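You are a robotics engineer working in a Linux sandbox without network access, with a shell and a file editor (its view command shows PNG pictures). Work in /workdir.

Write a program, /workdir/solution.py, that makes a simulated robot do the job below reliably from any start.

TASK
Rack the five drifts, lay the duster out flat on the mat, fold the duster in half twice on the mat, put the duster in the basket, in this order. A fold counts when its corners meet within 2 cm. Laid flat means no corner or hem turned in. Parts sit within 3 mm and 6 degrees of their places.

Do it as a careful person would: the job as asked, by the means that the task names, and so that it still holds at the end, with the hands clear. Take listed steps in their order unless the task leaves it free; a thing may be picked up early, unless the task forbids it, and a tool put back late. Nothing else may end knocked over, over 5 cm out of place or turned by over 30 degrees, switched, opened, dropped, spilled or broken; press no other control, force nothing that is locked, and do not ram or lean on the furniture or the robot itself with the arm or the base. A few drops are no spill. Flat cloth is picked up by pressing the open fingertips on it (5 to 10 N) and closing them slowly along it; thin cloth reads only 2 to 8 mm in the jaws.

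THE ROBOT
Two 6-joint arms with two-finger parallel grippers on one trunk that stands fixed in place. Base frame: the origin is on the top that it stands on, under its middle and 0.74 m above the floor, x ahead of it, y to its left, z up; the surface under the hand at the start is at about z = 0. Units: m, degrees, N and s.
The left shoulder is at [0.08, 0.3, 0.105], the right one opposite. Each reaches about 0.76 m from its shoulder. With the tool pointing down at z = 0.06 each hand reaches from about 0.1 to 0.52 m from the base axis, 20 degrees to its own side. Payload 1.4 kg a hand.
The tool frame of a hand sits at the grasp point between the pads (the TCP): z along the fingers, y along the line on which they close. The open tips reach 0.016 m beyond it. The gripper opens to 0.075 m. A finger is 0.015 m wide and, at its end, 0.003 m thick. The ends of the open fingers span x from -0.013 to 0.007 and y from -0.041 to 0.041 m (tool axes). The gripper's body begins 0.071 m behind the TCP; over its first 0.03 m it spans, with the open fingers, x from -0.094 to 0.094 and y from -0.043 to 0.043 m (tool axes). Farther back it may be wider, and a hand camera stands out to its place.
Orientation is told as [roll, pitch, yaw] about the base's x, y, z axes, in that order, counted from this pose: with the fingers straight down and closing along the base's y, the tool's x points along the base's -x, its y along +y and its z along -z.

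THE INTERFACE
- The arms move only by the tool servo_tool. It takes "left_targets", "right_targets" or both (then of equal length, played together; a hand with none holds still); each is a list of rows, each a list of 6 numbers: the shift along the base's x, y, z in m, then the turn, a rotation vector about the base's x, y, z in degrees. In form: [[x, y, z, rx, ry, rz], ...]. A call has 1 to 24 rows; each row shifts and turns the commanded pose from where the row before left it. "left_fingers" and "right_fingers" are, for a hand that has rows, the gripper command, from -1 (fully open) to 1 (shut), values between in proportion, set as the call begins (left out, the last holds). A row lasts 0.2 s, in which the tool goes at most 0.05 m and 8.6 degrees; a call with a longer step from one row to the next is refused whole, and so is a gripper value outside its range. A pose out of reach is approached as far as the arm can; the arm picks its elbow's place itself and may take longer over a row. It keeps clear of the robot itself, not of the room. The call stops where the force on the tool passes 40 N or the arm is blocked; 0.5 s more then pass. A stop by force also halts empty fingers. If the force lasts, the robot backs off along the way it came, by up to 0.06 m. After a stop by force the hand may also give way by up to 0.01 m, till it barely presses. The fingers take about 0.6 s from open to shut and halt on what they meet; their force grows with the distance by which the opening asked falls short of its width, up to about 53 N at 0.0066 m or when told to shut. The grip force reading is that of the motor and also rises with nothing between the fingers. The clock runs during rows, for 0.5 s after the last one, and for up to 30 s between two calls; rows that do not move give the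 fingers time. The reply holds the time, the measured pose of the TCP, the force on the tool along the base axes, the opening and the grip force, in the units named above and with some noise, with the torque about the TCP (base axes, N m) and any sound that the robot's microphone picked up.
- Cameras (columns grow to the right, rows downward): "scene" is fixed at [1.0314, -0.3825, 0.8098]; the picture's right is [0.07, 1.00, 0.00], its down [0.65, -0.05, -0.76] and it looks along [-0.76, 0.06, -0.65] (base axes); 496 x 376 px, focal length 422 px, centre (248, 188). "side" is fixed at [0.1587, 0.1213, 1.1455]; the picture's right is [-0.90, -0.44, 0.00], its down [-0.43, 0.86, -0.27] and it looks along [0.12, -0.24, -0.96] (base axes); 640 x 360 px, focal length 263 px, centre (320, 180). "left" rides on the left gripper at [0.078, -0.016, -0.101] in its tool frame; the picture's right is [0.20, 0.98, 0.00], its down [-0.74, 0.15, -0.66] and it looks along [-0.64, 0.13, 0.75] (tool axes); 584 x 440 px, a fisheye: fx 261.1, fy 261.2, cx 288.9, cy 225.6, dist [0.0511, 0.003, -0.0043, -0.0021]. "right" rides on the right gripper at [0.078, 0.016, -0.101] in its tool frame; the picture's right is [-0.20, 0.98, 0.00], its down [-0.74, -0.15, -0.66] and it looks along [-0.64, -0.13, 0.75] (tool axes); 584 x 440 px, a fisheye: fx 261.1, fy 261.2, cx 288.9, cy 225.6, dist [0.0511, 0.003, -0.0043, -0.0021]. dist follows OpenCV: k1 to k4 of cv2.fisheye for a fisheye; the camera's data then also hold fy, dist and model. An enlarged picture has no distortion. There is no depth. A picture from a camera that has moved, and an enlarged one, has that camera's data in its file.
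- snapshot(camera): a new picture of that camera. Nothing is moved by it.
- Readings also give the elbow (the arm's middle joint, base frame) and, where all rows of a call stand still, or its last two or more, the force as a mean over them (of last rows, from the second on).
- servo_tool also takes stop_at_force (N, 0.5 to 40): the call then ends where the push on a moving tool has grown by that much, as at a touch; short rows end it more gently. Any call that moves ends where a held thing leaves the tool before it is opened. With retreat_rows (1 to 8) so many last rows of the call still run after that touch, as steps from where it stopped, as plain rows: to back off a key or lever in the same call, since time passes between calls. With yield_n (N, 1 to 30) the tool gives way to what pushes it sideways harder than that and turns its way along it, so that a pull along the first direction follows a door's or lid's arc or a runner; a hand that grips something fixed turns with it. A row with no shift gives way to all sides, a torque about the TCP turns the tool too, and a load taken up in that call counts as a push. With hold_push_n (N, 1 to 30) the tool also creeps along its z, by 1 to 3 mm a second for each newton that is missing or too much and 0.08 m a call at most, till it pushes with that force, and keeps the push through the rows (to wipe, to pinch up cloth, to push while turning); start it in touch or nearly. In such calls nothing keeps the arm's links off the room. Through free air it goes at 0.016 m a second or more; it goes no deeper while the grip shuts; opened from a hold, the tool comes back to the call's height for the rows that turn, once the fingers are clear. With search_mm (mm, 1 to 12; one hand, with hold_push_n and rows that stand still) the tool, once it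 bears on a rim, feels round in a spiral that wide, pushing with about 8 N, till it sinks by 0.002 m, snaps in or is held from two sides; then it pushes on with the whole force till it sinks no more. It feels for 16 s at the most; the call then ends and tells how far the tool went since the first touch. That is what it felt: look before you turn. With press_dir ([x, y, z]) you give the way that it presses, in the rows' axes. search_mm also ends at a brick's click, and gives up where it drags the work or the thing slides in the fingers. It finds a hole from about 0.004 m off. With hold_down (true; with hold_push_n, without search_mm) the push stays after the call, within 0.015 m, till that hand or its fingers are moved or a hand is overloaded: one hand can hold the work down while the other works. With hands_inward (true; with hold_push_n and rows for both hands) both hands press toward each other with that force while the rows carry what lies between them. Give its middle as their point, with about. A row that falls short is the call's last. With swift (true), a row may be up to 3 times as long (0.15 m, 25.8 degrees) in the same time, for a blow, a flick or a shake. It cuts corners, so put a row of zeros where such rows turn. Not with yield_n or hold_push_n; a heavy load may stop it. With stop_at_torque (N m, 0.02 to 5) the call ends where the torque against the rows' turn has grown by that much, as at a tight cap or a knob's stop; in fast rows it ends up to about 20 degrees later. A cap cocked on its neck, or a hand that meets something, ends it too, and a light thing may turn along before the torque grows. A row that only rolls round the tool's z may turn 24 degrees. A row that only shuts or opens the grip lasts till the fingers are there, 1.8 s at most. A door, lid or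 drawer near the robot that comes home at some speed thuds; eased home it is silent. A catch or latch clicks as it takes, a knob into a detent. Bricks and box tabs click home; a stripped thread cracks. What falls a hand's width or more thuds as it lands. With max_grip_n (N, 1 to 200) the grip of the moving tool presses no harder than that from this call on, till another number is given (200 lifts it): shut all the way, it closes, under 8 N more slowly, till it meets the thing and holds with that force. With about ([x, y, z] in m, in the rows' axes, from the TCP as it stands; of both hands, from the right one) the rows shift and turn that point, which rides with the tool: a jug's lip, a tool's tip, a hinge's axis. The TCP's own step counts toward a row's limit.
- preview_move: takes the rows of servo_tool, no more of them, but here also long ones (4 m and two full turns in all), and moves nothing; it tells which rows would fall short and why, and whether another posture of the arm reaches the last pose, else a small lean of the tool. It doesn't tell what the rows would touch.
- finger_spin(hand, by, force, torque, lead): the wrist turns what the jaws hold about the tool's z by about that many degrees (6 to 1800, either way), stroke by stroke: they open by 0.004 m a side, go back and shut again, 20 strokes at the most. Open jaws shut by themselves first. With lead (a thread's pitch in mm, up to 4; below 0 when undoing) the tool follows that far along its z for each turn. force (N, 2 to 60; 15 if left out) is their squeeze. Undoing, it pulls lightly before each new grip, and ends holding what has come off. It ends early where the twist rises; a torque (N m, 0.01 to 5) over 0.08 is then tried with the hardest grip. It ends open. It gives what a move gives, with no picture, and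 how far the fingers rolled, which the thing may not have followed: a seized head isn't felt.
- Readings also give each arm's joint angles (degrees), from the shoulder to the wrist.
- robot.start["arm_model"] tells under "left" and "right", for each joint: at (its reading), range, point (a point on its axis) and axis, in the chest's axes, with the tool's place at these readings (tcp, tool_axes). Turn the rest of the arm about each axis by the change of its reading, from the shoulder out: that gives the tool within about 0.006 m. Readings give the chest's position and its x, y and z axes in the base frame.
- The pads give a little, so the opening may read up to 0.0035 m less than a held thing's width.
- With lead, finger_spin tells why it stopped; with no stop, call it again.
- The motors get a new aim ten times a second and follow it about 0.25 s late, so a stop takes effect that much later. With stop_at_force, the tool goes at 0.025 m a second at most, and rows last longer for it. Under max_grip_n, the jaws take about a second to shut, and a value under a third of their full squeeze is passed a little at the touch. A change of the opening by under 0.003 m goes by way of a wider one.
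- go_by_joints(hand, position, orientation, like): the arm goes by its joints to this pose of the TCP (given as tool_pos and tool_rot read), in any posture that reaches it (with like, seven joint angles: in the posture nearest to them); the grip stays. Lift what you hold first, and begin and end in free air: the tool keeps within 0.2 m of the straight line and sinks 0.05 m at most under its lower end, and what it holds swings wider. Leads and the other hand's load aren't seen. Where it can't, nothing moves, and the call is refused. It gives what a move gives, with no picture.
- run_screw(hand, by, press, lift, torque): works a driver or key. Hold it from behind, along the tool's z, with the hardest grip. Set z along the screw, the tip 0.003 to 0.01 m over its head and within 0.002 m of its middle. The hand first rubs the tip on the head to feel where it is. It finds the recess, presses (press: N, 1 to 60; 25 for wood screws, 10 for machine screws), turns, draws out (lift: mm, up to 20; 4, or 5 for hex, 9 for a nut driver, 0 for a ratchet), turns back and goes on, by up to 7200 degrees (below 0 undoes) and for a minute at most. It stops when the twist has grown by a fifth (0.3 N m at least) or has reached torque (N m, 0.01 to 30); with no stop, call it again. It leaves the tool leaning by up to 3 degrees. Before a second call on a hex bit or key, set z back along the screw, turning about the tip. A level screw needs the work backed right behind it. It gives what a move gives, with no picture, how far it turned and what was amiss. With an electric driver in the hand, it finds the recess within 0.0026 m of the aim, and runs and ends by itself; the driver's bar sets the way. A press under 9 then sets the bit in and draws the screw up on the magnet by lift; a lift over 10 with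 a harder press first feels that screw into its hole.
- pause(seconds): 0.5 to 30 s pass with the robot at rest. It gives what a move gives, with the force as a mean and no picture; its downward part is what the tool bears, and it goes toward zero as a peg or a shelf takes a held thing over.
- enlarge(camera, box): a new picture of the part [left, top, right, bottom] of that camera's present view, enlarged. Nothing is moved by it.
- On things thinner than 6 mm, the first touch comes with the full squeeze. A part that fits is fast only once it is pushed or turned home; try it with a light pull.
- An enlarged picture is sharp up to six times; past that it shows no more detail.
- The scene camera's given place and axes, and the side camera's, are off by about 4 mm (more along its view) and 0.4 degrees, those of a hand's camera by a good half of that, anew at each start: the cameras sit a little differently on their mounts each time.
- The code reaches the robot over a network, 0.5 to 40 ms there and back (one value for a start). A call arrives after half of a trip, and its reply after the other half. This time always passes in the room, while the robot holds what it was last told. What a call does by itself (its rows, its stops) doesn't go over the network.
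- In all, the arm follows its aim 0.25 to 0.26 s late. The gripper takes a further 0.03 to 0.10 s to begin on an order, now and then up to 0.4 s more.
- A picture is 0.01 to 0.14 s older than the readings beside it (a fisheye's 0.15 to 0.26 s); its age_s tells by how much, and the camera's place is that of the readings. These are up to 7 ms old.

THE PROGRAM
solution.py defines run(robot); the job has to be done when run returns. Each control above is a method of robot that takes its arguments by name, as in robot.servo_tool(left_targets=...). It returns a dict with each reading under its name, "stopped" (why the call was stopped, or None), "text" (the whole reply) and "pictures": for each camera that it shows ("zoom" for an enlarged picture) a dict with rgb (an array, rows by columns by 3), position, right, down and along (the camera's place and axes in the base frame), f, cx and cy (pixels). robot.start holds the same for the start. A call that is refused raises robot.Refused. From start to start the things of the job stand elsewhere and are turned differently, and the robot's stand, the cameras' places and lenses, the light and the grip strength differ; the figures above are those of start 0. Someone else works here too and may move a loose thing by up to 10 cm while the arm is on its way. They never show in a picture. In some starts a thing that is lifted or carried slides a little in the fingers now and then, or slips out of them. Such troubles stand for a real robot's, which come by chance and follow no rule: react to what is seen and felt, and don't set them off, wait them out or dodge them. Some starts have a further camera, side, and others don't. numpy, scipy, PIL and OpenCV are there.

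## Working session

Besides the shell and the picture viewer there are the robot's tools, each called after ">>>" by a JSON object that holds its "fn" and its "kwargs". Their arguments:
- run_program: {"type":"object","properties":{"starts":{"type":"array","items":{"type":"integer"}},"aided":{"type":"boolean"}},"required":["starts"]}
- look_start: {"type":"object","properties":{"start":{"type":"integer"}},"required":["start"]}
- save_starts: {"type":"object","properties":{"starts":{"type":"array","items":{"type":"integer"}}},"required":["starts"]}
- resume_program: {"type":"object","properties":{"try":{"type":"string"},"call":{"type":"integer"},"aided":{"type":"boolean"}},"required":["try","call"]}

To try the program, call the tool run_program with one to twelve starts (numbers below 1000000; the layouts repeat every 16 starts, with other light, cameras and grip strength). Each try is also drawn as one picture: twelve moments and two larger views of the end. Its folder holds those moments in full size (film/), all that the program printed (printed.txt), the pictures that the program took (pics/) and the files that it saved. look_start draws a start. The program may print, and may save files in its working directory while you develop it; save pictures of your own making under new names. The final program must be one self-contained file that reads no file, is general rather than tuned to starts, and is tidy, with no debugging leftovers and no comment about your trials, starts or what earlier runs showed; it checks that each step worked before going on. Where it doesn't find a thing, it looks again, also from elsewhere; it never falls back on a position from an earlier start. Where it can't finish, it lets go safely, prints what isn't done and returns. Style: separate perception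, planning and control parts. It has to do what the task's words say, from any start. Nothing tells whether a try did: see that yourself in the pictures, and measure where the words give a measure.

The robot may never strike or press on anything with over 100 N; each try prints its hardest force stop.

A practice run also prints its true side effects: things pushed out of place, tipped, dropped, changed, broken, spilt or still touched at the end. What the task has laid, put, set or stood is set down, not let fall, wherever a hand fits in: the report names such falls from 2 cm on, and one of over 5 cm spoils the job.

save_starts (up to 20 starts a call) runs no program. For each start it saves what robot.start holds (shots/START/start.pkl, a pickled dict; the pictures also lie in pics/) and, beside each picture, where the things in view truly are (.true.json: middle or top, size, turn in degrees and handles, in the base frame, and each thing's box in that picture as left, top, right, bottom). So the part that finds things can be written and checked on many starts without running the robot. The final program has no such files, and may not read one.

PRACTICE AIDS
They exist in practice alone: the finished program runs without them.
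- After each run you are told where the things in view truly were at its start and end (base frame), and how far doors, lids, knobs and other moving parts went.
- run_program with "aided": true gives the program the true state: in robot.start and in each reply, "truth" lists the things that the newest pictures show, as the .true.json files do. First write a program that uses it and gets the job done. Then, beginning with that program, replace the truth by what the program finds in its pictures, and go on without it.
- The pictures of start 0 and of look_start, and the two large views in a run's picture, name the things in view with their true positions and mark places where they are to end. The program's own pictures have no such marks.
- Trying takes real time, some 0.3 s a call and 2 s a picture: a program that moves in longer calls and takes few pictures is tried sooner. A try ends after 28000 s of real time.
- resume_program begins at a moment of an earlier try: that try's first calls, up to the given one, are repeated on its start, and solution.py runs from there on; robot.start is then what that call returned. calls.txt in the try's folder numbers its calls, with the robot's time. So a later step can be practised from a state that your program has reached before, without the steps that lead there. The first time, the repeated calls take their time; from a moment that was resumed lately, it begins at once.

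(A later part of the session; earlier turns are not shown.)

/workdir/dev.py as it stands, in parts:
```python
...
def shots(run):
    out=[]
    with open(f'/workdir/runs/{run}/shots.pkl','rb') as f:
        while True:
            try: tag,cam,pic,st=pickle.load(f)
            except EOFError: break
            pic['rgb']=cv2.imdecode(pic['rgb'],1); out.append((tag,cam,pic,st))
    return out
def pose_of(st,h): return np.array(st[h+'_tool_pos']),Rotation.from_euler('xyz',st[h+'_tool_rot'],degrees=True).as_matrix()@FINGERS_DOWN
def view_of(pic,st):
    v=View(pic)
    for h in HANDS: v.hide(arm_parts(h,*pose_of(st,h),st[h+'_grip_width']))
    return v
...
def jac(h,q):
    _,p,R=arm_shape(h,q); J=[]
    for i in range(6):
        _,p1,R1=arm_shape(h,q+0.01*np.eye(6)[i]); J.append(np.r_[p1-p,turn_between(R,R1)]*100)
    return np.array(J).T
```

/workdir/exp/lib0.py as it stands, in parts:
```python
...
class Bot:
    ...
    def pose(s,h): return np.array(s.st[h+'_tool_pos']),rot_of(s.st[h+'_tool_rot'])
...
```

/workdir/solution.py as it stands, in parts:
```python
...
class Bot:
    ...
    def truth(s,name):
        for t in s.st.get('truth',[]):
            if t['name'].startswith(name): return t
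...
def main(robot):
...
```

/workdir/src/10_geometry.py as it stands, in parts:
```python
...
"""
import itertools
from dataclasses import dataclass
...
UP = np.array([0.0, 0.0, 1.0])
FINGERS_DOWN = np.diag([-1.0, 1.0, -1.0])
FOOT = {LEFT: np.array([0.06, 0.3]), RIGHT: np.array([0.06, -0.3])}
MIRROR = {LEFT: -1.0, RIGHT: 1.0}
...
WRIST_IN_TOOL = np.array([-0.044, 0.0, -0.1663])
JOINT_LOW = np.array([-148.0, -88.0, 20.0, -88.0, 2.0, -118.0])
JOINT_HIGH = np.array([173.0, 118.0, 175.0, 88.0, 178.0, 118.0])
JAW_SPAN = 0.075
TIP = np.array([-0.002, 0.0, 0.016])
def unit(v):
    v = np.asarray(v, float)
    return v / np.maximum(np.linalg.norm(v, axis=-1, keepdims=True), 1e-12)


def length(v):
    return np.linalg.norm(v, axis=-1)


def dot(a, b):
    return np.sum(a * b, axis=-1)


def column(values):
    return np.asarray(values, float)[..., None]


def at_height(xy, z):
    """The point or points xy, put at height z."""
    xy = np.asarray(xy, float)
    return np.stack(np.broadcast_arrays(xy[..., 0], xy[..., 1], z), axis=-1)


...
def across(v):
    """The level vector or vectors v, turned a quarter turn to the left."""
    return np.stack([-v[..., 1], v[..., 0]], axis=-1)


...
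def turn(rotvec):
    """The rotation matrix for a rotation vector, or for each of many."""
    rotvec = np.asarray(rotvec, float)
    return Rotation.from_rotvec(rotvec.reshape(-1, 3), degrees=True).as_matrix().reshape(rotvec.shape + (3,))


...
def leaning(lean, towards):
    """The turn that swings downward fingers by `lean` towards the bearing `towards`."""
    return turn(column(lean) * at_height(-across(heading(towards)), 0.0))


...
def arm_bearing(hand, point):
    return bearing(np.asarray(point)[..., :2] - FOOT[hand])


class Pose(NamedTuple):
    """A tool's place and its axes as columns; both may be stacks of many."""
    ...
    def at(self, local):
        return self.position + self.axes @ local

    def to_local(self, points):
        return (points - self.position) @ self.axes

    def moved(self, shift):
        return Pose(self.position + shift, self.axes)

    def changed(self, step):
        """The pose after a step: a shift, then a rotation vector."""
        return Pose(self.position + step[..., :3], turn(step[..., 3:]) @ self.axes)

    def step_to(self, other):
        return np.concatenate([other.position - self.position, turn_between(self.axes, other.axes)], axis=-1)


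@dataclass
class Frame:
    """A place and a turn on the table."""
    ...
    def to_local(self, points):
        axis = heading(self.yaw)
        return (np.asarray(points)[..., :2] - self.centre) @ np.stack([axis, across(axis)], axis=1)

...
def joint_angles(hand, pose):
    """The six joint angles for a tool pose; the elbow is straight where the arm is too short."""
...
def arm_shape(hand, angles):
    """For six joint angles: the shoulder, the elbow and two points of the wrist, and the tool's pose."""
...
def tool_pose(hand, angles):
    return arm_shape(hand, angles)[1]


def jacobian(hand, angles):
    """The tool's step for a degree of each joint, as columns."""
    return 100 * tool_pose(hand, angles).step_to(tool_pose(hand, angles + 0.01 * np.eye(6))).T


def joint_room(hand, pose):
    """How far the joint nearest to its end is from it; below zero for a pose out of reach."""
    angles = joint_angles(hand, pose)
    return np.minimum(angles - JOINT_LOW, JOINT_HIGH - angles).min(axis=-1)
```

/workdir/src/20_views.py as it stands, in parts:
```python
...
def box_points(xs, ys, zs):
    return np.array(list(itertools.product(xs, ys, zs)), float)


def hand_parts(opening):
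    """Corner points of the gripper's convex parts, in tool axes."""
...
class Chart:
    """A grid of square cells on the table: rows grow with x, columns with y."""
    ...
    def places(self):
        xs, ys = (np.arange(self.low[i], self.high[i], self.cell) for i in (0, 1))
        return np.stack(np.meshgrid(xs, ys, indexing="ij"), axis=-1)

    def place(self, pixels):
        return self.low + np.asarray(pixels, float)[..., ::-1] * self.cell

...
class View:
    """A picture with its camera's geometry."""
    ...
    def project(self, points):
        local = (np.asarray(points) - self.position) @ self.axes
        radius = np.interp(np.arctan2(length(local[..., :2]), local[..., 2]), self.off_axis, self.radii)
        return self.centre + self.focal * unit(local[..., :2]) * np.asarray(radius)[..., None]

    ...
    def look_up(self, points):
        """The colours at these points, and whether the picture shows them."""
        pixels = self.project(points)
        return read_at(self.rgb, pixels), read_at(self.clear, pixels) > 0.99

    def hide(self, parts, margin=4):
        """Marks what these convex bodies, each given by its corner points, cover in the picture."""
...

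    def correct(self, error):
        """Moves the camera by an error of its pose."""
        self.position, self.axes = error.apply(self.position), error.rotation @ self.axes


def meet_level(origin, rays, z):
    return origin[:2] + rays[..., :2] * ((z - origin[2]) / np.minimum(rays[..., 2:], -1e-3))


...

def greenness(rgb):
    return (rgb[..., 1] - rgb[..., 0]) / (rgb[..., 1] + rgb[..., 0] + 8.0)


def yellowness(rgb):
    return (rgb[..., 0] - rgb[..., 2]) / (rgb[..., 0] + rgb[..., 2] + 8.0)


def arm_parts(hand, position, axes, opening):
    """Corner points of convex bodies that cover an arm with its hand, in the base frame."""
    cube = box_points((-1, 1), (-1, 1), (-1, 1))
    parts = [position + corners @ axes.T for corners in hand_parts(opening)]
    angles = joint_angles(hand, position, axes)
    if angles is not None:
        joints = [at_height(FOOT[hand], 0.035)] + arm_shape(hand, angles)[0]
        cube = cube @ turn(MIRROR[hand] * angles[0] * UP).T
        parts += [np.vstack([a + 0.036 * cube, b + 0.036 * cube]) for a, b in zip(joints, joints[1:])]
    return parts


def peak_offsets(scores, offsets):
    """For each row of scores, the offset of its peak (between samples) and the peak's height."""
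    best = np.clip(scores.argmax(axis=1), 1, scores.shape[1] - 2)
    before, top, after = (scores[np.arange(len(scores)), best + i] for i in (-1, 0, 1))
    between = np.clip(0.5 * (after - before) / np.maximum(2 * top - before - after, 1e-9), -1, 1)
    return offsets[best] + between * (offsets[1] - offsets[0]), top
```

>>> {"fn": "run_program", "kwargs": {"starts": [1,3,5], "aided": true}}

```text
start 1: the program ran to its end; ended at 4 s after 241 calls; force stops 0; side effects: none; picture: runs/010_start1/film.png
truly, at the start (base frame, m): red bearing drift middle [0.152, -0.767, 0.025], turned -18.0 degrees; purple bearing drift middle [0.293, -0.684, 0.025], turned -36.0 degrees; blue bearing drift middle [0.386, -0.652, 0.025], turned -118.0 degrees; green bearing drift middle [0.416, -0.795, 0.025], turned 64.0 degrees; orange bearing drift middle [0.275, -0.807, 0.025], turned 154.0 degrees; duster middle [0.312, -0.309, 0.023], its own corners [[0.254, -0.363, 0.004], [0.213, -0.281, 0.007], [0.404, -0.32, 0.004], [0.34, -0.403, 0.004]], 23% lying open; mat top [0.22, -0.3, 0.003], turned 90.0 degrees; cloth basket top [0.254, 0.107, 0.004], turned 85.0 degrees; basket middle [0.254, 0.107, 0.02], turned 85.0 degrees
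truly, at the end (base frame, m): red bearing drift middle [0.152, -0.767, 0.025], turned -18.0 degrees; purple bearing drift middle [0.293, -0.684, 0.025], turned -36.0 degrees; blue bearing drift middle [0.386, -0.652, 0.025], turned -118.0 degrees; green bearing drift middle [0.416, -0.795, 0.025], turned 64.0 degrees; orange bearing drift middle [0.275, -0.807, 0.025], turned 154.0 degrees; duster middle [0.312, -0.309, 0.023], its own corners [[0.254, -0.363, 0.004], [0.213, -0.281, 0.007], [0.404, -0.32, 0.004], [0.34, -0.403, 0.004]], 23% lying open; mat top [0.22, -0.3, 0.003], turned 90.0 degrees; cloth basket top [0.254, 0.107, 0.004], turned 85.0 degrees; basket middle [0.254, 0.107, 0.02], turned 85.0 degrees
dict_keys(['stopped', 'text', 'right hand would fall short', 'truth', 'pictures'])

start 3: the program ran to its end; ended at 8 s after 241 calls; force stops 0; side effects: none; picture: runs/010_start3/film.png
truly, at the start (base frame, m): red bearing drift middle [0.142, -0.749, 0.025], turned 68.0 degrees; purple bearing drift middle [0.263, -0.545, 0.025], turned 133.0 degrees; blue bearing drift middle [0.328, -0.695, 0.025], turned 106.0 degrees; green bearing drift middle [0.339, -0.584, 0.025], turned 28.0 degrees; orange bearing drift middle [0.39, -0.81, 0.025], turned 121.0 degrees; duster middle [0.247, -0.269, 0.029], its own corners [[0.202, -0.308, 0.004], [0.167, -0.231, 0.004], [0.257, -0.293, 0.075], [0.284, -0.364, 0.004]], 19% lying open; mat top [0.22, -0.3, 0.003], turned 90.0 degrees; cloth basket top [0.209, 0.075, 0.004], turned 82.0 degrees; basket middle [0.209, 0.075, 0.02], turned 82.0 degrees
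truly, at the end (base frame, m): red bearing drift middle [0.142, -0.749, 0.025], turned 68.0 degrees; purple bearing drift middle [0.263, -0.545, 0.025], turned 133.0 degrees; blue bearing drift middle [0.328, -0.695, 0.025], turned 106.0 degrees; green bearing drift middle [0.339, -0.584, 0.025], turned 28.0 degrees; orange bearing drift middle [0.39, -0.81, 0.025], turned 121.0 degrees; duster middle [0.247, -0.269, 0.029], its own corners [[0.202, -0.308, 0.004], [0.167, -0.231, 0.004], [0.257, -0.293, 0.075], [0.284, -0.364, 0.004]], 19% lying open; mat top [0.22, -0.3, 0.003], turned 90.0 degrees; cloth basket top [0.209, 0.075, 0.004], turned 82.0 degrees; basket middle [0.209, 0.075, 0.02], turned 82.0 degrees
dict_keys(['stopped', 'text', 'every row is in reach', 'truth', 'pictures'])

start 5: the program ran to its end; ended at 4 s after 241 calls; force stops 0; side effects: none; picture: runs/010_start5/film.png
truly, at the start (base frame, m): red bearing drift middle [0.303, -0.796, 0.025], turned 114.0 degrees; purple bearing drift middle [0.31, -0.596, 0.025], turned 24.0 degrees; blue bearing drift middle [0.359, -0.728, 0.025], turned 174.0 degrees; green bearing drift middle [0.236, -0.771, 0.025], turned -70.0 degrees; orange bearing drift middle [0.414, -0.582, 0.025], turned -89.0 degrees; duster middle [0.223, -0.235, 0.024], its own corners [[0.18, -0.305, 0.004], [0.126, -0.223, 0.006], [0.292, -0.244, 0.032], [0.317, -0.277, 0.02]], 20% lying open; mat top [0.22, -0.3, 0.003], turned 90.0 degrees; cloth basket top [0.271, 0.073, 0.004], turned 88.0 degrees; basket middle [0.271, 0.073, 0.02], turned 88.0 degrees
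truly, at the end (base frame, m): red bearing drift middle [0.303, -0.796, 0.025], turned 114.0 degrees; purple bearing drift middle [0.31, -0.596, 0.025], turned 24.0 degrees; blue bearing drift middle [0.359, -0.728, 0.025], turned 174.0 degrees; green bearing drift middle [0.236, -0.771, 0.025], turned -70.0 degrees; orange bearing drift middle [0.414, -0.582, 0.025], turned -89.0 degrees; duster middle [0.223, -0.235, 0.024], its own corners [[0.18, -0.305, 0.004], [0.126, -0.223, 0.006], [0.292, -0.244, 0.032], [0.317, -0.277, 0.02]], 20% lying open; mat top [0.22, -0.3, 0.003], turned 90.0 degrees; cloth basket top [0.271, 0.073, 0.004], turned 88.0 degrees; basket middle [0.271, 0.073, 0.02], turned 88.0 degrees
dict_keys(['stopped', 'text', 'every row is in reach', 'truth', 'pictures'])
```

```bash
cd /workdir; python3 - <<'E'
import pickle,re,collections
exec(open('src/10_geometry.py').read())
np.set_printoptions(suppress=True,linewidth=200,precision=3)
D=sum([pickle.load(open(f'runs/010_start{s}/prev.pkl','rb')) for s in (1,3,5)],[])
c=collections.Counter((len(g),re.sub(r'[-\d.]+','#',t)[:230]) for g,_,t in D)
for k,v in c.most_common(12): print(v,k)
def segd(p,a,b):
    t=np.clip((p-a)@(b-a)/((b-a)@(b-a)),0,1); return length(p-a-t[...,None]*(b-a))
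CAM=np.array([0.078,0.016,-0.101])
rows=[]
for g,_,t in D:
    if len(g)!=1: continue
    P=Pose(*g['right']); q=joint_angles('right',P); pts,_=arm_shape('right',q)
    ch=[at_height(FOOT['right'],0.)]+pts[:2]
    f=lambda loc: min(segd(P.position+np.array(loc)@P.axes.T,a,b).min() for a,b in zip(ch,ch[1:]))
    rows.append(('in reach' not in t[:80] or 'short' in t,f([CAM]),f(list(itertools.product((-0.094,0),(-0.05,0.05),(-0.07,-0.1)))),f([[0,0,0.016]]),q[1],q[2]))
rows=np.array(rows); 
for lo in np.arange(0,0.14,0.01):
    m=(rows[:,1]>=lo)&(rows[:,1]<lo+0.01); print(round(lo,2),m.sum(),rows[m,0].sum(), rows[m&(rows[:,0]>0)][:,2][:8] if lo>0.055 else '')
E
```

```text
277 (1, 'every row is in reach')
251 (2, 'every row is in reach')
59 (2, 'left hand would fall short: row # (row #: the arm would meet the other arm; short by # m and # degrees; another posture of the arm reaches the last pose)\nright hand would fall short: row # (row #: the arm would meet the other arm;')
53 (1, "right hand would fall short: row # (row #: the arm would meet the robot's body; short by # m and # degrees; no clear posture reaches the last pose from here; it does with the tool turned by [#, #, #] degrees about the base axes)")
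27 (1, "right hand would fall short: row # (row #: the arm would meet the robot's body; short by # m and # degrees; no clear posture reaches the last pose from here)")
24 (2, "right hand would fall short: row # (row #: the arm would meet the robot's body; short by # m and # degrees; no clear posture reaches the last pose from here; it does with the tool turned by [#, #, #] degrees about the base axes)")
17 (2, 'right hand would fall short: row # (row #: the arm would meet the other arm; short by # m and # degrees; another posture of the arm reaches the last pose)')
3 (1, "right hand would fall short: row # (row #: the arm would meet the robot's body; short by # m and # degrees; another posture of the arm reaches the last pose)")
3 (2, 'left hand would fall short: row # (row #: the arm would meet the other arm; short by # m and # degrees; another posture of the arm reaches the last pose)')
2 (2, "right hand would fall short: row # (row #: the arm would meet the robot's body; short by # m and # degrees; no clear posture reaches the last pose from here)")
1 (2, "right hand would fall short: row # (row #: the arm would meet the robot's body; short by # m and # degrees; another posture of the arm reaches the last pose)")
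1 (2, 'left hand would fall short: row # (row #: the arm would meet the other arm; short by # m and # degrees; no clear posture reaches the last pose from here; it does with the tool turned by [#, #, #] degrees about the base axes)\nright')
0.0 1 1.0 
0.01 7 7.0 
0.02 3 3.0 
0.03 7 7.0 
0.04 10 10.0 
0.05 15 13.0 
0.06 13 6.0 [0.018 0.137 0.102 0.119 0.009 0.015]
0.07 15 2.0 [0.075 0.104]
0.08 24 4.0 [0.007 0.067 0.017 0.027]
0.09 23 7.0 [0.031 0.047 0.008 0.088 0.019 0.037 0.031]
0.1 22 2.0 [0.039 0.061]
0.11 21 6.0 [0.047 0.021 0.037 0.049 0.032 0.019]
0.12 41 5.0 [0.064 0.025 0.038 0.052 0.041]
0.13 27 2.0 [0.06  0.043]
0.14 26 3.0 [0.057 0.045 0.065]
```

```bash
cd /workdir; cat >> src/10_geometry.py <<'E'


HAND_BALLS = np.array([[0.084, 0.0, -0.108, 0.036], [0.03, 0.0, -0.14, 0.02], [-0.044, 0.0, -0.14, 0.04],
                       *([x, y, -0.085, 0.032] for x in (-0.074, -0.02) for y in (-0.03, 0.03)),
                       [-0.03, 0.0, -0.035, 0.03], [0.0, 0.0, 0.0, 0.02]])
ARM_RADIUS = 0.037


def balls_of(hand, pose):
    """Balls (x, y, z, radius) that cover the foot with the upper arm, the forearm with the wrist, and the hand."""
    points = arm_shape(hand, joint_angles(hand, pose))[0]
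    points = [np.broadcast_to(at_height(FOOT[hand], 0.02), points[0].shape)] + points
    links = [np.linspace(a, b, count, axis=-2) for a, b, count in zip(points, points[1:], (3, 8, 6, 2))]
    upper, lower = (np.insert(np.concatenate(links[i:i + 2], axis=-2), 3, ARM_RADIUS, axis=-1) for i in (0, 2))
    gripper = np.stack([np.insert(pose.at(ball[:3]), 3, ball[3], axis=-1) for ball in HAND_BALLS], axis=-2)
    return upper, lower, gripper


def gap_between(balls, others):
    a, b = balls[..., :, None, :], others[..., None, :, :]
    return (length(a[..., :3] - b[..., :3]) - a[..., 3] - b[..., 3]).min(axis=(-1, -2))


def gap_to_own_arm(hand, pose):
    upper, _, gripper = balls_of(hand, pose)
    return gap_between(upper, gripper)


def gap_between_arms(poses):
    return gap_between(*(np.concatenate(balls_of(hand, poses[hand]), axis=-2) for hand in HANDS))
E
python3 - <<'E'
import pickle,re,collections
exec(open('src/10_geometry.py').read())
np.set_printoptions(suppress=True,linewidth=200,precision=3)
D=sum([pickle.load(open(f'runs/010_start{s}/prev.pkl','rb')) for s in (1,3,5)],[])
A=[];B=[]
for g,c,t in D:
    P={h:Pose(*c[h]).changed(np.linspace(0,1,12)[:,None]*Pose(*c[h]).step_to(Pose(*g[h]))) for h in g}
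    if len(g)==1: A.append((gap_to_own_arm('right',P['right']).min(),'short' in t))
    elif 'body' not in t: B.append((gap_between_arms(P).min(),'other arm' in t))
    else: A.append((gap_to_own_arm('right',P['right']).min(),True))
for X in (A,B):
    X=np.array(X); print([(round(lo,3),int(((X[:,0]>=lo)&(X[:,0]<lo+0.005)).sum()),int(X[(X[:,0]>=lo)&(X[:,0]<lo+0.005),1].sum())) for lo in np.arange(-0.04,0.04,0.005).tolist()], np.sort(X[X[:,1]>0,0])[-30:])
E
```

```text
[(-0.04, 6, 6), (-0.035, 6, 6), (-0.03, 12, 12), (-0.025, 12, 9), (-0.02, 7, 6), (-0.015, 13, 8), (-0.01, 12, 10), (-0.005, 17, 10), (-0.0, 12, 5), (0.005, 16, 5), (0.01, 5, 1), (0.015, 13, 1), (0.02, 11, 2), (0.025, 18, 2), (0.03, 15, 1), (0.035, 14, 0)] [-0.006 -0.005 -0.005 -0.003 -0.003 -0.002 -0.002 -0.002 -0.002 -0.001 -0.001 -0.001  0.     0.001  0.001  0.002  0.004  0.006  0.006  0.008  0.008  0.009  0.011  0.02   0.022  0.024  0.027  0.029
  0.031  0.05 ]
[(-0.04, 12, 9), (-0.035, 16, 12), (-0.03, 7, 2), (-0.025, 10, 4), (-0.02, 10, 5), (-0.015, 14, 5), (-0.01, 7, 1), (-0.005, 13, 3), (-0.0, 7, 1), (0.005, 11, 2), (0.01, 13, 1), (0.015, 11, 0), (0.02, 14, 1), (0.025, 6, 0), (0.03, 10, 0), (0.035, 9, 0)] [-0.031 -0.031 -0.03  -0.03  -0.03  -0.027 -0.025 -0.023 -0.023 -0.023 -0.02  -0.019 -0.019 -0.019 -0.017 -0.016 -0.015 -0.013 -0.012 -0.01  -0.01  -0.008 -0.003 -0.002 -0.     0.     0.005  0.008
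  0.014  0.025]
```

```bash
cd /workdir; python3 - <<'E'
s=open('src/10_geometry.py').read()
s=s.replace("[[0.084, 0.0, -0.108, 0.036], [0.03, 0.0, -0.14, 0.02],","[[0.09, 0.0, -0.116, 0.042], [0.03, 0.0, -0.145, 0.02],")
open('src/10_geometry.py','w').write(s)
s=open('src/20_views.py').read()
a=s.index('    def correct(self, error):'); b=s.index('def meet_level')
s=s[:a]+'''    def camera_after(self, step, pivot):
        """The camera's place and axes after a step that turns about `pivot`."""
        rotation = turn(step[3:])
        return pivot + step[:3] + rotation @ (self.position - pivot), rotation @ self.axes


'''+s[b:]
a=s.index('@dataclass\nclass PoseError'); b=s.index('def greenness')
s=s[:a]+s[b:]
a=s.index('def arm_parts'); b=s.index('def peak_offsets')
s=s[:a]+'''def arm_parts(hand, pose, opening):
    """Corner points of convex bodies that cover an arm with its hand, in the base frame."""
    angles = joint_angles(hand, pose)
    joints = [at_height(FOOT[hand], 0.035)] + arm_shape(hand, angles)[0]
    cube = ARM_RADIUS * box_points((-1, 1), (-1, 1), (-1, 1)) @ turn(MIRROR[hand] * angles[0] * UP).T
    return ([pose.position + corners @ pose.axes.T for corners in hand_parts(opening)]
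            + [np.vstack([a + cube, b + cube]) for a, b in zip(joints, joints[1:])])


'''+s[b:]
open('src/20_views.py','w').write(s)
E
cat > src/30_mat.py <<'E'


# ======================================================================================
# Perception: the mat and the rack's plate, to whose edges all pictures are tied
# ======================================================================================

MAT_TOP = 0.003


def is_table(rgb):
    return greenness(rgb) > 0.1


def is_grey(rgb):
    return (np.abs(greenness(rgb)) < 0.07) & (np.abs(yellowness(rgb)) < 0.16)


def is_wood(rgb):
    return (greenness(rgb) < -0.05) & (yellowness(rgb) > 0.18)


@dataclass
class Slab:
    """A flat rectangular thing that is fixed on the table."""
    size: np.ndarray
    top: float
    has_colour: callable
    frame: Frame = None

    def beyond(self, points):
        """How far these points lie outside; below zero for points on the slab."""
        return (np.abs(self.frame.to_local(points)) - self.size / 2).max(axis=-1)

    def edge_marks(self, view, search):
        """Finds the edge within `search` of where it is expected: pixels, points on it, outward normals."""
        points, normals = rectangle_rim(self.frame, self.size)
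        points = at_height(points, np.where(dot(view.position[:2] - points, normals) > 0, 0.0, self.top))
        offsets = np.arange(-search - 0.004, search + 0.004, 0.0005)
        outward = at_height(normals, 0.0)
        rgb, shown = view.look_up(points[:, None] + column(offsets) * outward[:, None])
        fits = np.roll(self.has_colour(rgb) & shown, 8, axis=1) & np.roll(is_table(rgb) & shown, -8, axis=1)
        fits[:, :8] = fits[:, -8:] = False
        rise = ndimage.gaussian_filter1d(rgb[..., 1] - rgb[..., 0], 2.0, axis=1, order=1)
        offset, strength = peak_offsets(np.where(fits, rise, 0.0), offsets)
        good = strength > 0.6
        return view.project(points + column(offset) * outward)[good], points[good], normals[good]


def rectangle_rim(frame, size, count=24):
    """Points along a rectangle's sides, and the outward normals there."""
    corners = frame.corners(size)
    sides = np.roll(corners, -1, axis=0) - corners
    share = column(np.linspace(0.04, 0.96, count))
    return (corners[:, None] + share * sides[:, None]).reshape(-1, 2), np.repeat(-across(unit(sides)), count, axis=0)


def edge_gaps(origin, rays, points, normals):
    """How far outside the edges through `points` these rays pass."""
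    return dot(meet_level(origin, rays, points[:, 2:]) - points[:, :2], normals)


def find_slab(view, slab, chart):
    """Sets the slab's frame to where this picture shows it within the chart. Returns the slab, or None."""
    rgb, shown = view.look_up(at_height(chart.places(), slab.top))
    evidence = (slab.has_colour(rgb) & shown).astype(np.float32) - (is_table(rgb) & shown)
    reach = chart.cell * np.ceil(length(slab.size) / 2 / chart.cell + 7)
    window = Chart(np.full(2, -reach), np.full(2, reach + chart.cell / 2), chart.cell).places()
    candidates = []
    for yaw in range(-90, 90, 5):
        slab.frame = Frame(np.zeros(2), yaw)
        inner, outer = (np.abs(slab.beyond(window) / chart.cell - middle) < 2.4 for middle in (-2.4, 2.4))
        score = cv2.filter2D(evidence, -1, inner / inner.sum() - outer / outer.sum(), borderType=cv2.BORDER_CONSTANT)
        _, top, _, pixel = cv2.minMaxLoc(score)
        candidates.append((top, Frame(chart.place(pixel), float(yaw))))
    top, slab.frame = max(candidates, key=lambda candidate: candidate[0])
    for search in (5 * chart.cell, 1.6 * chart.cell):
        pixels, points, normals = slab.edge_marks(view, search)
        if top < 0.7 or len(pixels) < 20:
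            return None
        gaps = edge_gaps(view.position, view.rays(pixels), points, normals)
        slopes = np.column_stack([normals, dot(across(points[:, :2] - slab.frame.centre), normals), np.ones(len(gaps))])
        fit = least_squares(lambda x: np.append(slopes @ x - gaps, x[3]), np.zeros(4), loss="soft_l1", f_scale=0.002).x
        slab.frame = Frame(slab.frame.centre + fit[:2], slab.frame.yaw + np.degrees(fit[2]))
    return slab


def find_mat(view):
    mat = Slab(np.array([0.414, 0.444]), MAT_TOP, is_grey)
    return find_slab(view, mat, Chart(np.array([-0.15, -0.85]), np.array([0.6, 0.45]), 0.005))


def tie(view, slabs, pivot, guess, spread):
    """Corrects a view's pose by the edges of the slabs.

    The correction is a step about `pivot`, expected to be `guess` with the covariance `spread`.
    Returns the step found and its covariance.
    """
    as_read = copy.copy(view)
    root = np.linalg.cholesky(spread)
    x, doubt = np.zeros(6), np.eye(6)
    rounds = ((0.045, 5.0), (0.014, 2.0), (0.004, 1.0))
    for search, scale in rounds[0 if np.diag(spread)[3:].max() > 1.0 else 1:]:
        view.position, view.axes = as_read.camera_after(guess + root @ x, pivot)
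        pixels, points, normals = map(np.concatenate, zip(*(slab.edge_marks(view, search) for slab in slabs)))
        if len(pixels) < 8:
            x, doubt = np.zeros(6), np.eye(6)
            break
        rays = view.rays(pixels) @ view.axes
        along, outward = (view.project(points + at_height(0.001 * way, 0.0)) - view.project(points)
                          for way in (across(normals), normals))
        weight = 2000 * np.minimum(np.abs(dot(outward, across(unit(along)))), 1.0)

        def misfit(x):
            position, axes = as_read.camera_after(guess + root @ x, pivot)
            gaps = weight * edge_gaps(position, rays @ axes.T, points, normals)
            return np.append(np.sign(gaps) * scale * np.sqrt(np.log1p((gaps / scale) ** 2)), x)

        fit = least_squares(misfit, x, method="lm", max_nfev=150)
        x, doubt = fit.x, np.linalg.inv(0.25 * fit.jac.T @ fit.jac + 0.75 * np.eye(6))
    view.position, view.axes = as_read.camera_after(guess + root @ x, pivot)
    return guess + root @ x, root @ doubt @ root.T


class ArmError:
    """A Kalman filter for the difference between an arm's readings and its true pose.

    Its values: the play of each joint, the offset of each joint, the sag of three joints,
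    the shift of the foot, and the shift and turn of the hand's camera on its mount.
    """
    DOUBT = np.array([0.25, 0.25, 0.25, 0.3, 0.4, 0.3] + [1.0, 1.3, 1.3, 3.0, 3.0, 3.0] + [3.0, 3.0, 1.0]
                     + [0.01] * 3 + [0.002] * 3 + [0.25] * 3)

    def __init__(self, hand):
        self.hand = hand
        self.values = np.zeros(len(self.DOUBT))
        self.spread = np.diag(self.DOUBT ** 2)

    def effects(self, read):
        """The step of the tool's camera for a unit of each value, as columns."""
        angles = joint_angles(self.hand, read)
        joints = jacobian(self.hand, angles)
        points = np.array(arm_shape(self.hand, angles)[0])
        load, shoulder, elbow = length(np.array([(points[3] + read.position) / 2, *points[:2]])[:, :2] - FOOT[self.hand])
        sag = joints[:, 1:4] * [load - shoulder, load - elbow, np.sin(np.radians(angles[1:4].sum()))]
        return np.hstack([joints, joints, sag, np.eye(6, 3), np.kron(np.eye(2), read.axes)])

    def of_tool(self, read):
        """The step from a tool pose as it is read to the true one."""
        return self.effects(read)[:, :-6] @ self.values[:-6]

    def forget_play(self, travel):
        """Accounts for the joints having moved by `travel`."""
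        kept = np.append(np.exp(-travel / 4.0), np.ones(len(self.DOUBT) - 6))
        self.values *= kept
        self.spread = np.outer(kept, kept) * self.spread + np.diag((1 - kept ** 2) * self.DOUBT ** 2)

    def learn(self, view, read, slabs):
        """Corrects a view of the hand's camera, and learns from the correction."""
        effects = self.effects(read)
        guess, spread = effects @ self.values, effects @ self.spread @ effects.T
        step, left_over = tie(view, slabs, read.position, guess, spread)
        gain = self.spread @ effects.T @ np.linalg.inv(spread)
        self.values = self.values + gain @ (step - guess)
        self.spread = self.spread - gain @ (spread - left_over) @ gain.T
E
sed -i 's/^import itertools/import copy\nimport itertools/' src/10_geometry.py
python3 - <<'E'
s=open('/workdir/dev.py').read()
s=s.replace("return np.array(st[h+'_tool_pos']),Rotation.from_euler('xyz',st[h+'_tool_rot'],degrees=True).as_matrix()@FINGERS_DOWN","return Pose(np.array(st[h+'_tool_pos']),Rotation.from_euler('xyz',st[h+'_tool_rot'],degrees=True).as_matrix()@FINGERS_DOWN)").replace("*pose_of(st,h),","pose_of(st,h),")
s=s[:s.index('def jac')]
open('/workdir/dev.py','w').write(s)
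E
python3 - <<'E'
from dev import *
ims=[]
for s in (1,3,6,11):
    S=shots(f'009_start{s}')
    V={(t,c):view_of(p,st) for t,c,p,st in S if c in('scene','side')}
    t0=time.time(); mat=find_mat(V['mat','scene']); print(s,mat.frame,time.time()-t0)
    for h in HANDS:
        E=ArmError(h); prev=None; out=[]
        for tag,cam,pic,st in S:
            if cam!=h or tag not in('park','rand','rack'): continue
            v=view_of(pic,st); P=pose_of(st,h); q=joint_angles(h,P)
            if prev is not None: E.forget_play(np.abs(q-prev))
            prev=q; a=E.of_tool(P); E.learn(v,P,[mat]); b=E.of_tool(P); out.append(f'{length((b-a)[:3])*1000:.1f}/{length((b-a)[3:]):.1f}')
        print(h,*out,E.values[6:12].round(1),(E.values[15:21]*1000).round(1))
E
```

```text
1 Frame(centre=array([ 0.2204, -0.2971]), yaw=np.float64(0.44169893983430153)) 0.25435376167297363
left 13.2/1.8 14.5/1.8 6.9/0.7 1.2/0.8 0.2/0.4 2.1/0.4 6.1/0.7 0.9/0.3 [-0.7  0.4  0.5 -1.2  0.  -1.3] [-9.6 -5.1 -8.2 -1.4  0.8  0.9]
right 18.6/5.0 7.6/1.2 5.8/0.7 3.0/0.5 2.3/0.4 3.0/0.3 1.1/0.5 1.3/0.7 2.4/0.7 1.8/0.7 2.0/0.3 3.9/0.6 1.9/0.5 0.0/0.0 2.8/0.6 0.0/0.0 [ 0.5 -1.5  0.5  2.2  1.4 -4.4] [12.6  7.2 -8.3 -3.4  1.  -0.9]
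3 Frame(centre=array([ 0.2234, -0.3035]), yaw=np.float64(-0.03955746219982183)) 0.22571039199829102
left 5.4/2.1 5.8/1.0 4.0/0.8 2.4/0.8 1.3/0.4 1.1/0.3 3.7/0.7 1.5/0.6 [-0.4 -0.3 -0.2  1.4 -1.2  1.4] [ 7.3 -6.2 -8.8 -0.2 -0.7 -1.1]
right 2.6/2.0 8.5/0.4 3.4/0.3 1.9/0.3 2.0/0.5 2.9/0.2 1.6/0.3 1.3/0.4 2.5/0.5 2.3/0.2 2.3/0.4 2.4/0.4 1.8/0.6 0.0/0.0 2.2/0.5 0.0/0.0 [-0.6 -0.9 -0.5  0.9 -1.8  0.9] [ 5.6 -6.2 -6.6 -2.2  0.4 -0.9]
6 Frame(centre=array([ 0.2137, -0.2033]), yaw=np.float64(-0.16963948572082096)) 0.22803688049316406
left 12.4/2.8 6.2/1.3 1.2/0.8 2.9/0.8 1.4/0.4 1.5/0.7 3.3/0.8 2.2/0.6 [0.  0.1 0.3 0.2 0.8 2.4] [-7.8 -5.8 -5.1 -1.8  0.1 -0.4]
right 16.7/4.5 10.3/1.5 6.4/0.5 3.4/0.9 3.0/0.6 1.1/0.3 2.5/0.6 1.5/0.6 0.9/0.2 3.4/0.8 3.6/0.7 4.5/0.7 2.3/0.7 0.0/0.0 1.5/0.5 0.0/0.0 [ 0.3 -0.6 -0.1  3.5  1.4  1.6] [ 8.7 -1.2 -7.7 -2.1 -1.3 -0.8]
11 Frame(centre=array([ 0.2228, -0.3064]), yaw=np.float64(0.07160752656669221)) 0.22878003120422363
left 18.8/1.1 9.9/1.2 7.3/0.4 2.1/0.8 0.7/0.3 1.6/0.4 4.8/0.6 3.2/0.4 [-0.3  0.3  0.6 -1.4  0.5 -0.3] [ -3.9 -12.3  -6.2  -4.3   1.6   0.6]
right 19.4/3.9 3.2/0.9 5.5/0.6 1.8/0.4 2.3/0.6 0.8/0.3 1.7/0.3 1.2/0.6 1.1/0.8 2.3/0.4 0.0/0.0 0.0/0.0 1.7/0.5 0.0/0.0 3.1/0.7 0.0/0.0 [ 0.2 -1.2 -0.3 -2.2  1.2  2.6] [-6.9 -8.3 -6.8 -3.   0.4 -0.3]
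```

```bash
cd /workdir; sed -i 's/np.array(\[0.414, 0.444\])/np.array([0.42, 0.45])/' src/30_mat.py; python3 - <<'E'
from dev import *
ims=[]
for s in (1,3,6,11):
    S=shots(f'009_start{s}')
    V={(t,c):view_of(p,st) for t,c,p,st in S if c in('scene','side')}
    mat=find_mat(V['mat','scene']); v=V['mat','scene']; px,pts,nr=mat.edge_marks(v,0.008); print(s,mat.frame,'grow',np.median(edge_gaps(v.position,v.rays(px),pts,nr))*1000)
    for h in HANDS:
        E=ArmError(h); prev=None; out=[]
        for tag,cam,pic,st in S:
            if cam!=h or tag not in('park','rand','rack'): continue
            v=view_of(pic,st); P=pose_of(st,h); q=joint_angles(h,P)
            if prev is not None: E.forget_play(np.abs(q-prev))
            prev=q; a=E.of_tool(P); E.learn(v,P,[mat]); b=E.of_tool(P); out.append(f'{length((b-a)[:3])*1000:.1f}/{length((b-a)[3:]):.1f}')
        print(h,*out,E.values[6:15].round(1),(E.values[15:21]*1000).round(1))
E
```

```text
1 Frame(centre=array([ 0.2204, -0.2971]), yaw=np.float64(0.40543744241202617)) grow -1.4968881562812886
left 7.1/1.7 14.8/1.8 6.3/0.8 1.3/0.8 0.8/0.3 1.8/0.4 5.3/0.7 0.6/0.3 [-0.7  0.1  0.6 -1.5 -0.1 -1.3  0.7  0.6  0.2] [-8.1 -0.4 -3.1 -0.6  0.5  0.4]
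right 14.3/4.9 5.5/1.3 3.9/0.6 3.1/0.4 2.1/0.5 2.4/0.3 1.2/0.5 1.3/0.7 2.3/0.7 1.1/0.8 2.3/0.1 3.3/0.5 3.1/0.5 0.0/0.0 2.7/0.6 0.0/0.0 [ 0.6 -0.9  0.4  1.7  1.4 -4.3  0.9  1.3  0.3] [11.   6.7 -3.5 -2.2  0.6 -1. ]
3 Frame(centre=array([ 0.2234, -0.3034]), yaw=np.float64(-0.05623356252298528)) grow -0.8712304458023665
left 2.9/2.1 5.7/1.0 4.5/0.6 2.9/0.8 1.4/0.4 0.7/0.3 3.6/0.7 0.5/0.6 [-0.3 -0.6  0.   1.1 -1.2  1.5  1.4 -0.1  0.6] [ 8.7 -1.4 -3.5  0.7 -1.1 -1.6]
right 5.6/2.0 5.7/0.4 1.6/0.3 1.8/0.3 1.8/0.4 2.3/0.2 1.8/0.3 1.4/0.4 2.1/0.5 1.8/0.2 0.8/0.1 1.5/0.3 2.5/0.6 0.0/0.0 2.3/0.5 0.0/0.0 [-0.5 -0.4 -0.5  0.4 -1.9  1.   0.5  1.5  0.6] [ 3.9 -6.9 -1.7 -1.1 -0.  -1. ]
6 Frame(centre=array([ 0.2138, -0.2033]), yaw=np.float64(-0.1768555195899601)) grow -1.0432441774753802
left 8.3/2.8 7.5/1.4 1.3/0.9 2.9/0.9 1.4/0.4 1.8/0.7 2.8/0.8 1.7/0.6 [ 0.1 -0.1  0.3  0.1  0.8  2.5  1.3  0.3  0.5] [-6.2 -2.5 -0.8 -1.1 -0.2 -0.7]
right 11.8/4.4 7.8/1.5 4.6/0.4 3.2/0.7 3.0/0.6 0.7/0.3 2.4/0.6 1.6/0.7 0.8/0.2 2.4/0.8 2.3/0.5 3.3/0.6 3.4/0.7 0.0/0.0 1.7/0.5 0.0/0.0 [ 0.3  0.1 -0.1  3.   1.5  1.6  0.   1.2  0.6] [ 7.3 -1.7 -2.4 -0.9 -1.5 -0.7]
11 Frame(centre=array([ 0.2228, -0.3064]), yaw=np.float64(0.04443541717225574)) grow -1.8163368180393502
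left 12.2/1.2 10.0/1.3 6.7/0.5 2.4/0.8 0.9/0.3 1.4/0.4 4.1/0.6 2.0/0.4 [-0.2  0.1  0.7 -1.8  0.5 -0.3  0.9  0.9  0.1] [-2.8 -8.  -0.9 -3.3  1.4 -0. ]
right 21.5/3.8 5.0/1.0 3.6/0.6 2.3/0.4 1.2/0.5 0.4/0.3 1.7/0.3 1.3/0.6 1.0/0.8 1.5/0.5 0.0/0.0 0.0/0.0 1.4/0.4 0.0/0.0 2.5/0.6 0.0/0.0 [ 0.3 -0.6 -0.4 -2.6  1.2  2.7  0.3  0.6  0.6] [-8.7 -8.7 -2.2 -1.9  0.1 -0.5]
```

```bash
cd /workdir; sed -i 's/JOINT_LOW = np.array(\[-148.0, -88.0, 20.0/JOINT_LOW = np.array([-148.0, -88.0, 30.0/' src/10_geometry.py
cat > src/60_paths.py <<'E'


# ======================================================================================
# Planning: paths
# ======================================================================================

JOINT_SPARE = 7.0
BODY_SPARE = 0.02


def within_reach(hand, pose):
    """The pose with the fingers leant away from the shoulder, no more than the arm needs to get there."""
    options = Pose(pose.position, leaning(np.arange(100.0), arm_bearing(hand, pose.position)) @ pose.axes)
    return Pose(pose.position, options.axes[np.minimum(joint_room(hand, options), JOINT_SPARE).argmax()])


def straight(hand, *poses, count=8):
    """Poses along the straight lines from the first pose through the others."""
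    return [within_reach(hand, start.changed(share * start.step_to(end)))
            for start, end in zip(poses, poses[1:]) for share in np.arange(1, count + 1) / count]


def swing(hand, start, end):
    """Poses that turn the joints evenly from start to end, the tool staying as high as at the lower of the two."""
    floor = min(start.position[2], end.position[2])
    poses = [tool_pose(hand, angles) for angles in np.linspace(joint_angles(hand, start), joint_angles(hand, end), 9)[1:-1]]
    return [within_reach(hand, pose.moved(max(floor - pose.position[2], 0.0) * UP)) for pose in poses] + [end]


def timed(courses, speed):
    """For each hand's course of joint angles, the angles after each row of a move that starts and ends gently."""
    def resampled(course, shares):
        return np.stack([np.interp(shares, np.linspace(0, 1, len(course)), joint) for joint in course.T], axis=1)

    shares = np.linspace(0, 1, 200)
    times = []
    for hand, course in courses.items():
        angles = resampled(course, shares)
        steps = tool_pose(hand, angles[:-1]).step_to(tool_pose(hand, angles[1:]))
        times += [length(steps[:, :3]) / speed, length(steps[:, 3:]) / 40.0, np.abs(np.diff(angles, axis=0)).max(axis=1) / 60.0]
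    clock = np.append(0.0, np.cumsum(np.max(times, axis=0) + 1e-6))
    for count in itertools.count(2):
        pace = np.minimum(np.minimum(np.arange(1, count + 1) / 2, np.arange(count, 0, -1) ** 1.5 / 8), 1.0)
        if 0.2 * pace.sum() >= clock[-1]:
            moments = np.interp(np.cumsum(pace) / pace.sum() * clock[-1], clock, shares)
            return {hand: resampled(course, moments) for hand, course in courses.items()}
E
cat > src/70_control.py <<'E'


# ======================================================================================
# Control
# ======================================================================================

FAST, SLOW, CREEP = 0.2, 0.1, 0.03
JOINT_LAG = np.array([0.35, 1.15, 1.15, 1.1, 0.8, 0.8])


class Arm:
    """One arm: what it reads, where it truly is, and how far friction keeps each joint behind its command."""

    def __init__(self, hand, reply):
        self.hand = hand
        self.error = ArmError(hand)
        self.lag = JOINT_LAG.copy()
        self.lead = np.zeros(6)
        self.take_readings(reply)

    def take_readings(self, reply):
        axes = Rotation.from_euler("xyz", reply[f"{self.hand}_tool_rot"], degrees=True).as_matrix() @ FINGERS_DOWN
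        self.read = Pose(np.array(reply[f"{self.hand}_tool_pos"]), axes)
        self.angles = joint_angles(self.hand, self.read)
        self.opening = reply[f"{self.hand}_grip_width"]

    @property
    def pose(self):
        return self.read.changed(self.error.of_tool(self.read))

    def angles_for(self, pose):
        """What the joints read when the tool truly is at this pose."""
        read = pose
        for _ in range(3):
            read = pose.changed(-self.error.of_tool(read))
        return np.clip(joint_angles(self.hand, read), JOINT_LOW + [2, 2, -8, 2, 2, 2], JOINT_HIGH - 3)

    def commands_for(self, course):
        """The joint commands, from the present one on, that lead the joints along a course in spite of friction."""
        lead, commands = self.lead, [self.angles + self.lead]
        for angles, change in zip(course, np.diff(course, axis=0, prepend=[self.angles])):
            lead = np.clip(lead + 60 * change * np.abs(change), -self.lag, self.lag)
            commands.append(angles + lead)
        return np.array(commands)

    def note_move(self, reply, commands, free):
        """Takes in the reply to these commands; a move through free air shows how great the lags are."""
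        before, lead_before = self.angles, self.lead
        self.take_readings(reply)
        self.error.forget_play(np.abs(self.angles - before))
        lead = np.zeros(6) if reply["stopped"] else commands[-1] - self.angles
        if free:
            turned_back = (lead * lead_before < -0.2 * self.lag ** 2) & ((self.angles - before) * lead > 0.1 * self.lag)
            self.lag = np.clip(self.lag + 0.4 * turned_back * (np.abs(lead) - self.lag), 0.6 * JOINT_LAG, 1.4 * JOINT_LAG)
        self.lead = np.clip(lead, -self.lag, self.lag)


class Rig:
    """The robot, moved in true poses and giving pictures that are tied to the table."""

    def __init__(self, robot):
        self.robot = robot
        self.arms = {hand: Arm(hand, robot.start) for hand in HANDS}
        self.fixed = {name: View(picture) for name, picture in robot.start["pictures"].items() if name not in HANDS}
        self.slabs = []

    def pose(self, hand):
        return self.arms[hand].pose

    def opening(self, hand):
        return self.arms[hand].opening

    def servo(self, rows, opening, **options):
        for hand in rows:
            options[f"{hand}_targets"] = np.asarray(rows[hand], float).tolist()
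            if opening is not None:
                options[f"{hand}_fingers"] = float(np.clip(1 - 2 * opening / JAW_SPAN, -1, 1))
        return self.robot.servo_tool(**options)

    def move(self, paths, speed=FAST, opening=None, free=True, **options):
        """Takes each hand through its poses. Returns whether the move ran to its end."""
        courses = {hand: np.array([self.arms[hand].angles, *map(self.arms[hand].angles_for, path)])
                   for hand, path in paths.items()}
        commands = {hand: self.arms[hand].commands_for(course) for hand, course in timed(courses, speed).items()}
        commands = in_short_rows(commands)
        for first in range(0, len(next(iter(commands.values()))) - 1, 24):
            part = {hand: angles[first:first + 25] for hand, angles in commands.items()}
            reply = self.servo({hand: rows_along(hand, angles) for hand, angles in part.items()}, opening, **options)
            for hand, angles in part.items():
                self.arms[hand].note_move(reply, angles, free)
            if reply["stopped"] or any(np.abs(part[hand][-1] - self.arms[hand].angles).max() > 8 for hand in part):
                return False
        return True

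    def settle(self, goals, within=0.002, tries=3):
        """Corrects what is left between the hands, in free air, and their goals."""
        for _ in range(tries):
            off = {hand: [goal] for hand, goal in goals.items() if length(goal.at(TIP) - self.pose(hand).at(TIP)) > within}
            if not off:
                break
            self.move(off, CREEP)

    def hold(self, hands, rows=1, opening=None, **options):
        """Keeps the hands' commands as they are for some rows, as for the fingers to move."""
        reply = self.servo({hand: np.zeros((rows, 6)) for hand in hands}, opening, **options)
        for hand in hands:
            self.arms[hand].take_readings(reply)

    def view(self, camera, picture):
        view = View(picture)
        for hand, arm in self.arms.items():
            view.hide(arm_parts(hand, arm.read if hand == camera else arm.pose, arm.opening))
        if self.slabs and camera in HANDS:
            self.arms[camera].error.learn(view, self.arms[camera].read, self.slabs)
        elif self.slabs:
            tie(view, self.slabs, view.position, np.zeros(6), np.diag(np.repeat([0.006, 0.5], 3) ** 2))
        return view

    def look(self, hand):
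        return self.view(hand, self.robot.snapshot(camera=hand)["pictures"][hand])

    def look_closer(self, camera, point, radius):
        """An enlarged view from a fixed camera of what lies within `radius` of a point."""
        whole = self.fixed[camera]
        size = np.array(whole.clear.shape[::-1])
        pixels = whole.project(point + radius * box_points((-1, 1), (-1, 1), (0,)))
        half = min((np.ptp(pixels, axis=0) / size).max(), 1.0) * size / 2
        middle = np.clip((pixels.min(axis=0) + pixels.max(axis=0)) / 2, half, size - half)
        box = np.append(middle - half, middle + half).round().astype(int).tolist()
        return self.view(camera, self.robot.enlarge(camera=camera, box=box)["pictures"]["zoom"])


def rows_along(hand, angles):
    return tool_pose(hand, angles[:-1]).step_to(tool_pose(hand, angles[1:]))


def in_short_rows(commands):
    """Each hand's joint commands, with more put in wherever a row would be too long for the robot."""
    rows = np.array([rows_along(hand, angles) for hand, angles in commands.items()])
    pieces = 1 + np.maximum(length(rows[..., :3]) / 0.049, length(rows[..., 3:]) / 8.4).max(axis=0).astype(int)
    return {hand: np.vstack([angles[:1], *(np.linspace(a, b, n + 1)[1:] for a, b, n in zip(angles, angles[1:], pieces))])
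            for hand, angles in commands.items()}
E
cat > exp/devlib.py <<'E'


# ---------------- development only ----------------
import pickle, time, traceback
np.set_printoptions(suppress=True,linewidth=200,precision=3)
_LOG=open('log.txt','w')
def log(*a): print(f'[{SPY.t:.0f}s #{SPY.n}]',*a,file=_LOG,flush=True)
class Spy:
    def __init__(s,robot):
        global SPY; SPY=s
        s.r=robot; s.Refused=robot.Refused; s.start=dict(robot.start); s.t=0; s.n=0; s.truth={}; s.last={}; s.t0=time.time()
        s.see(s.start)
        if 'left_tool_pos' not in s.start: s.start.update({k:v for k,v in s.pause(seconds=0.5).items() if k!='pictures'})
        s.start['pictures']=dict(s.start.get('pictures') or {}); s.start['pictures'].pop('zoom',None)
        if 'scene' not in s.start['pictures']:
            for c in ('scene','side'): s.start['pictures'].update(s.snapshot(camera=c)['pictures'])
    def see(s,r):
        s.t=r.get('time_s',s.t); s.last.update({k:v for k,v in r.items() if k!='pictures'})
        for t in r.get('truth') or []: s.truth[t['name']]=t
    def __getattr__(s,name):
        def f(**k):
            r=getattr(s.r,name)(**k); s.n+=1; s.see(r)
            if r.get('stopped'): log('  STOPPED:',r['stopped'])
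            for l in r['text'].split('\n'):
                if not l.startswith(('left_','right_','time_s','chest','taken','left joints','right joints','stops so','stopped in')) and 'times;' not in l: log('  txt:',l[:200])
            return r
        return f
def pack(v):
    d=dict(v.__dict__); d['rgb']=cv2.imencode('.png',v.rgb.astype(np.uint8))[1]; d['clear']=cv2.imencode('.png',v.clear)[1]; return d
def keep(tag,views,**extra):
    with open('views.pkl','ab') as f: pickle.dump((tag,SPY.n,[pack(v) for v in views],dict(SPY.truth),extra),f)
def cloth_truth(tag=''):
    t=SPY.truth.get('duster')
    if t: log(tag,'TRUE',t['own_corners'],t['lies_open'],t['top_z']); return np.array(t['own_corners'])
def show(rig,h,tag=''):
    log(tag,h,rig.pose(h).at(TIP),'w',rig.opening(h),'F',SPY.last.get(h+'_wrist_force'),'g',SPY.last.get(h+'_grasp_force'))
def run(robot):
    try: main(Spy(robot))
    except Exception as e:
        log(traceback.format_exc()); print('CRASH',repr(e)[:200],[(f.name,f.lineno) for f in traceback.extract_tb(e.__traceback__)][-4:])
    print('real',round(time.time()-SPY.t0),'cpu',round(time.process_time()))
E
cat >> dev.py <<'E'
def kept(run):
    out=[]
    with open(f'/workdir/runs/{run}/views.pkl','rb') as f:
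        while True:
            try: tag,n,vs,truth,extra=pickle.load(f)
            except EOFError: break
            out.append((tag,n,vs,truth,extra))
    return out
def unpack(d):
    v=View.__new__(View); v.__dict__.update(d); v.rgb=cv2.imdecode(d['rgb'],1).astype(np.float32); v.clear=cv2.imdecode(d['clear'],0); return v
def top(v,chart,z=0.004):
    rgb,sh=v.look_up(at_height(chart.places(),z)); return rgb*(0.45+0.55*sh[...,None])
E
cat > mk <<'E'
#!/bin/bash
# ./mk eN  -> dev build ; ./mk -> final build
cd /workdir
if [ -z "$1" ]; then cat src/*.py > solution.py; else cat src/*.py exp/devlib.py $(for a in "$@"; do echo exp/$a.py; done) > solution.py; fi
python3 -m py_compile solution.py
E
chmod +x mk
```

```text
(no output)
```

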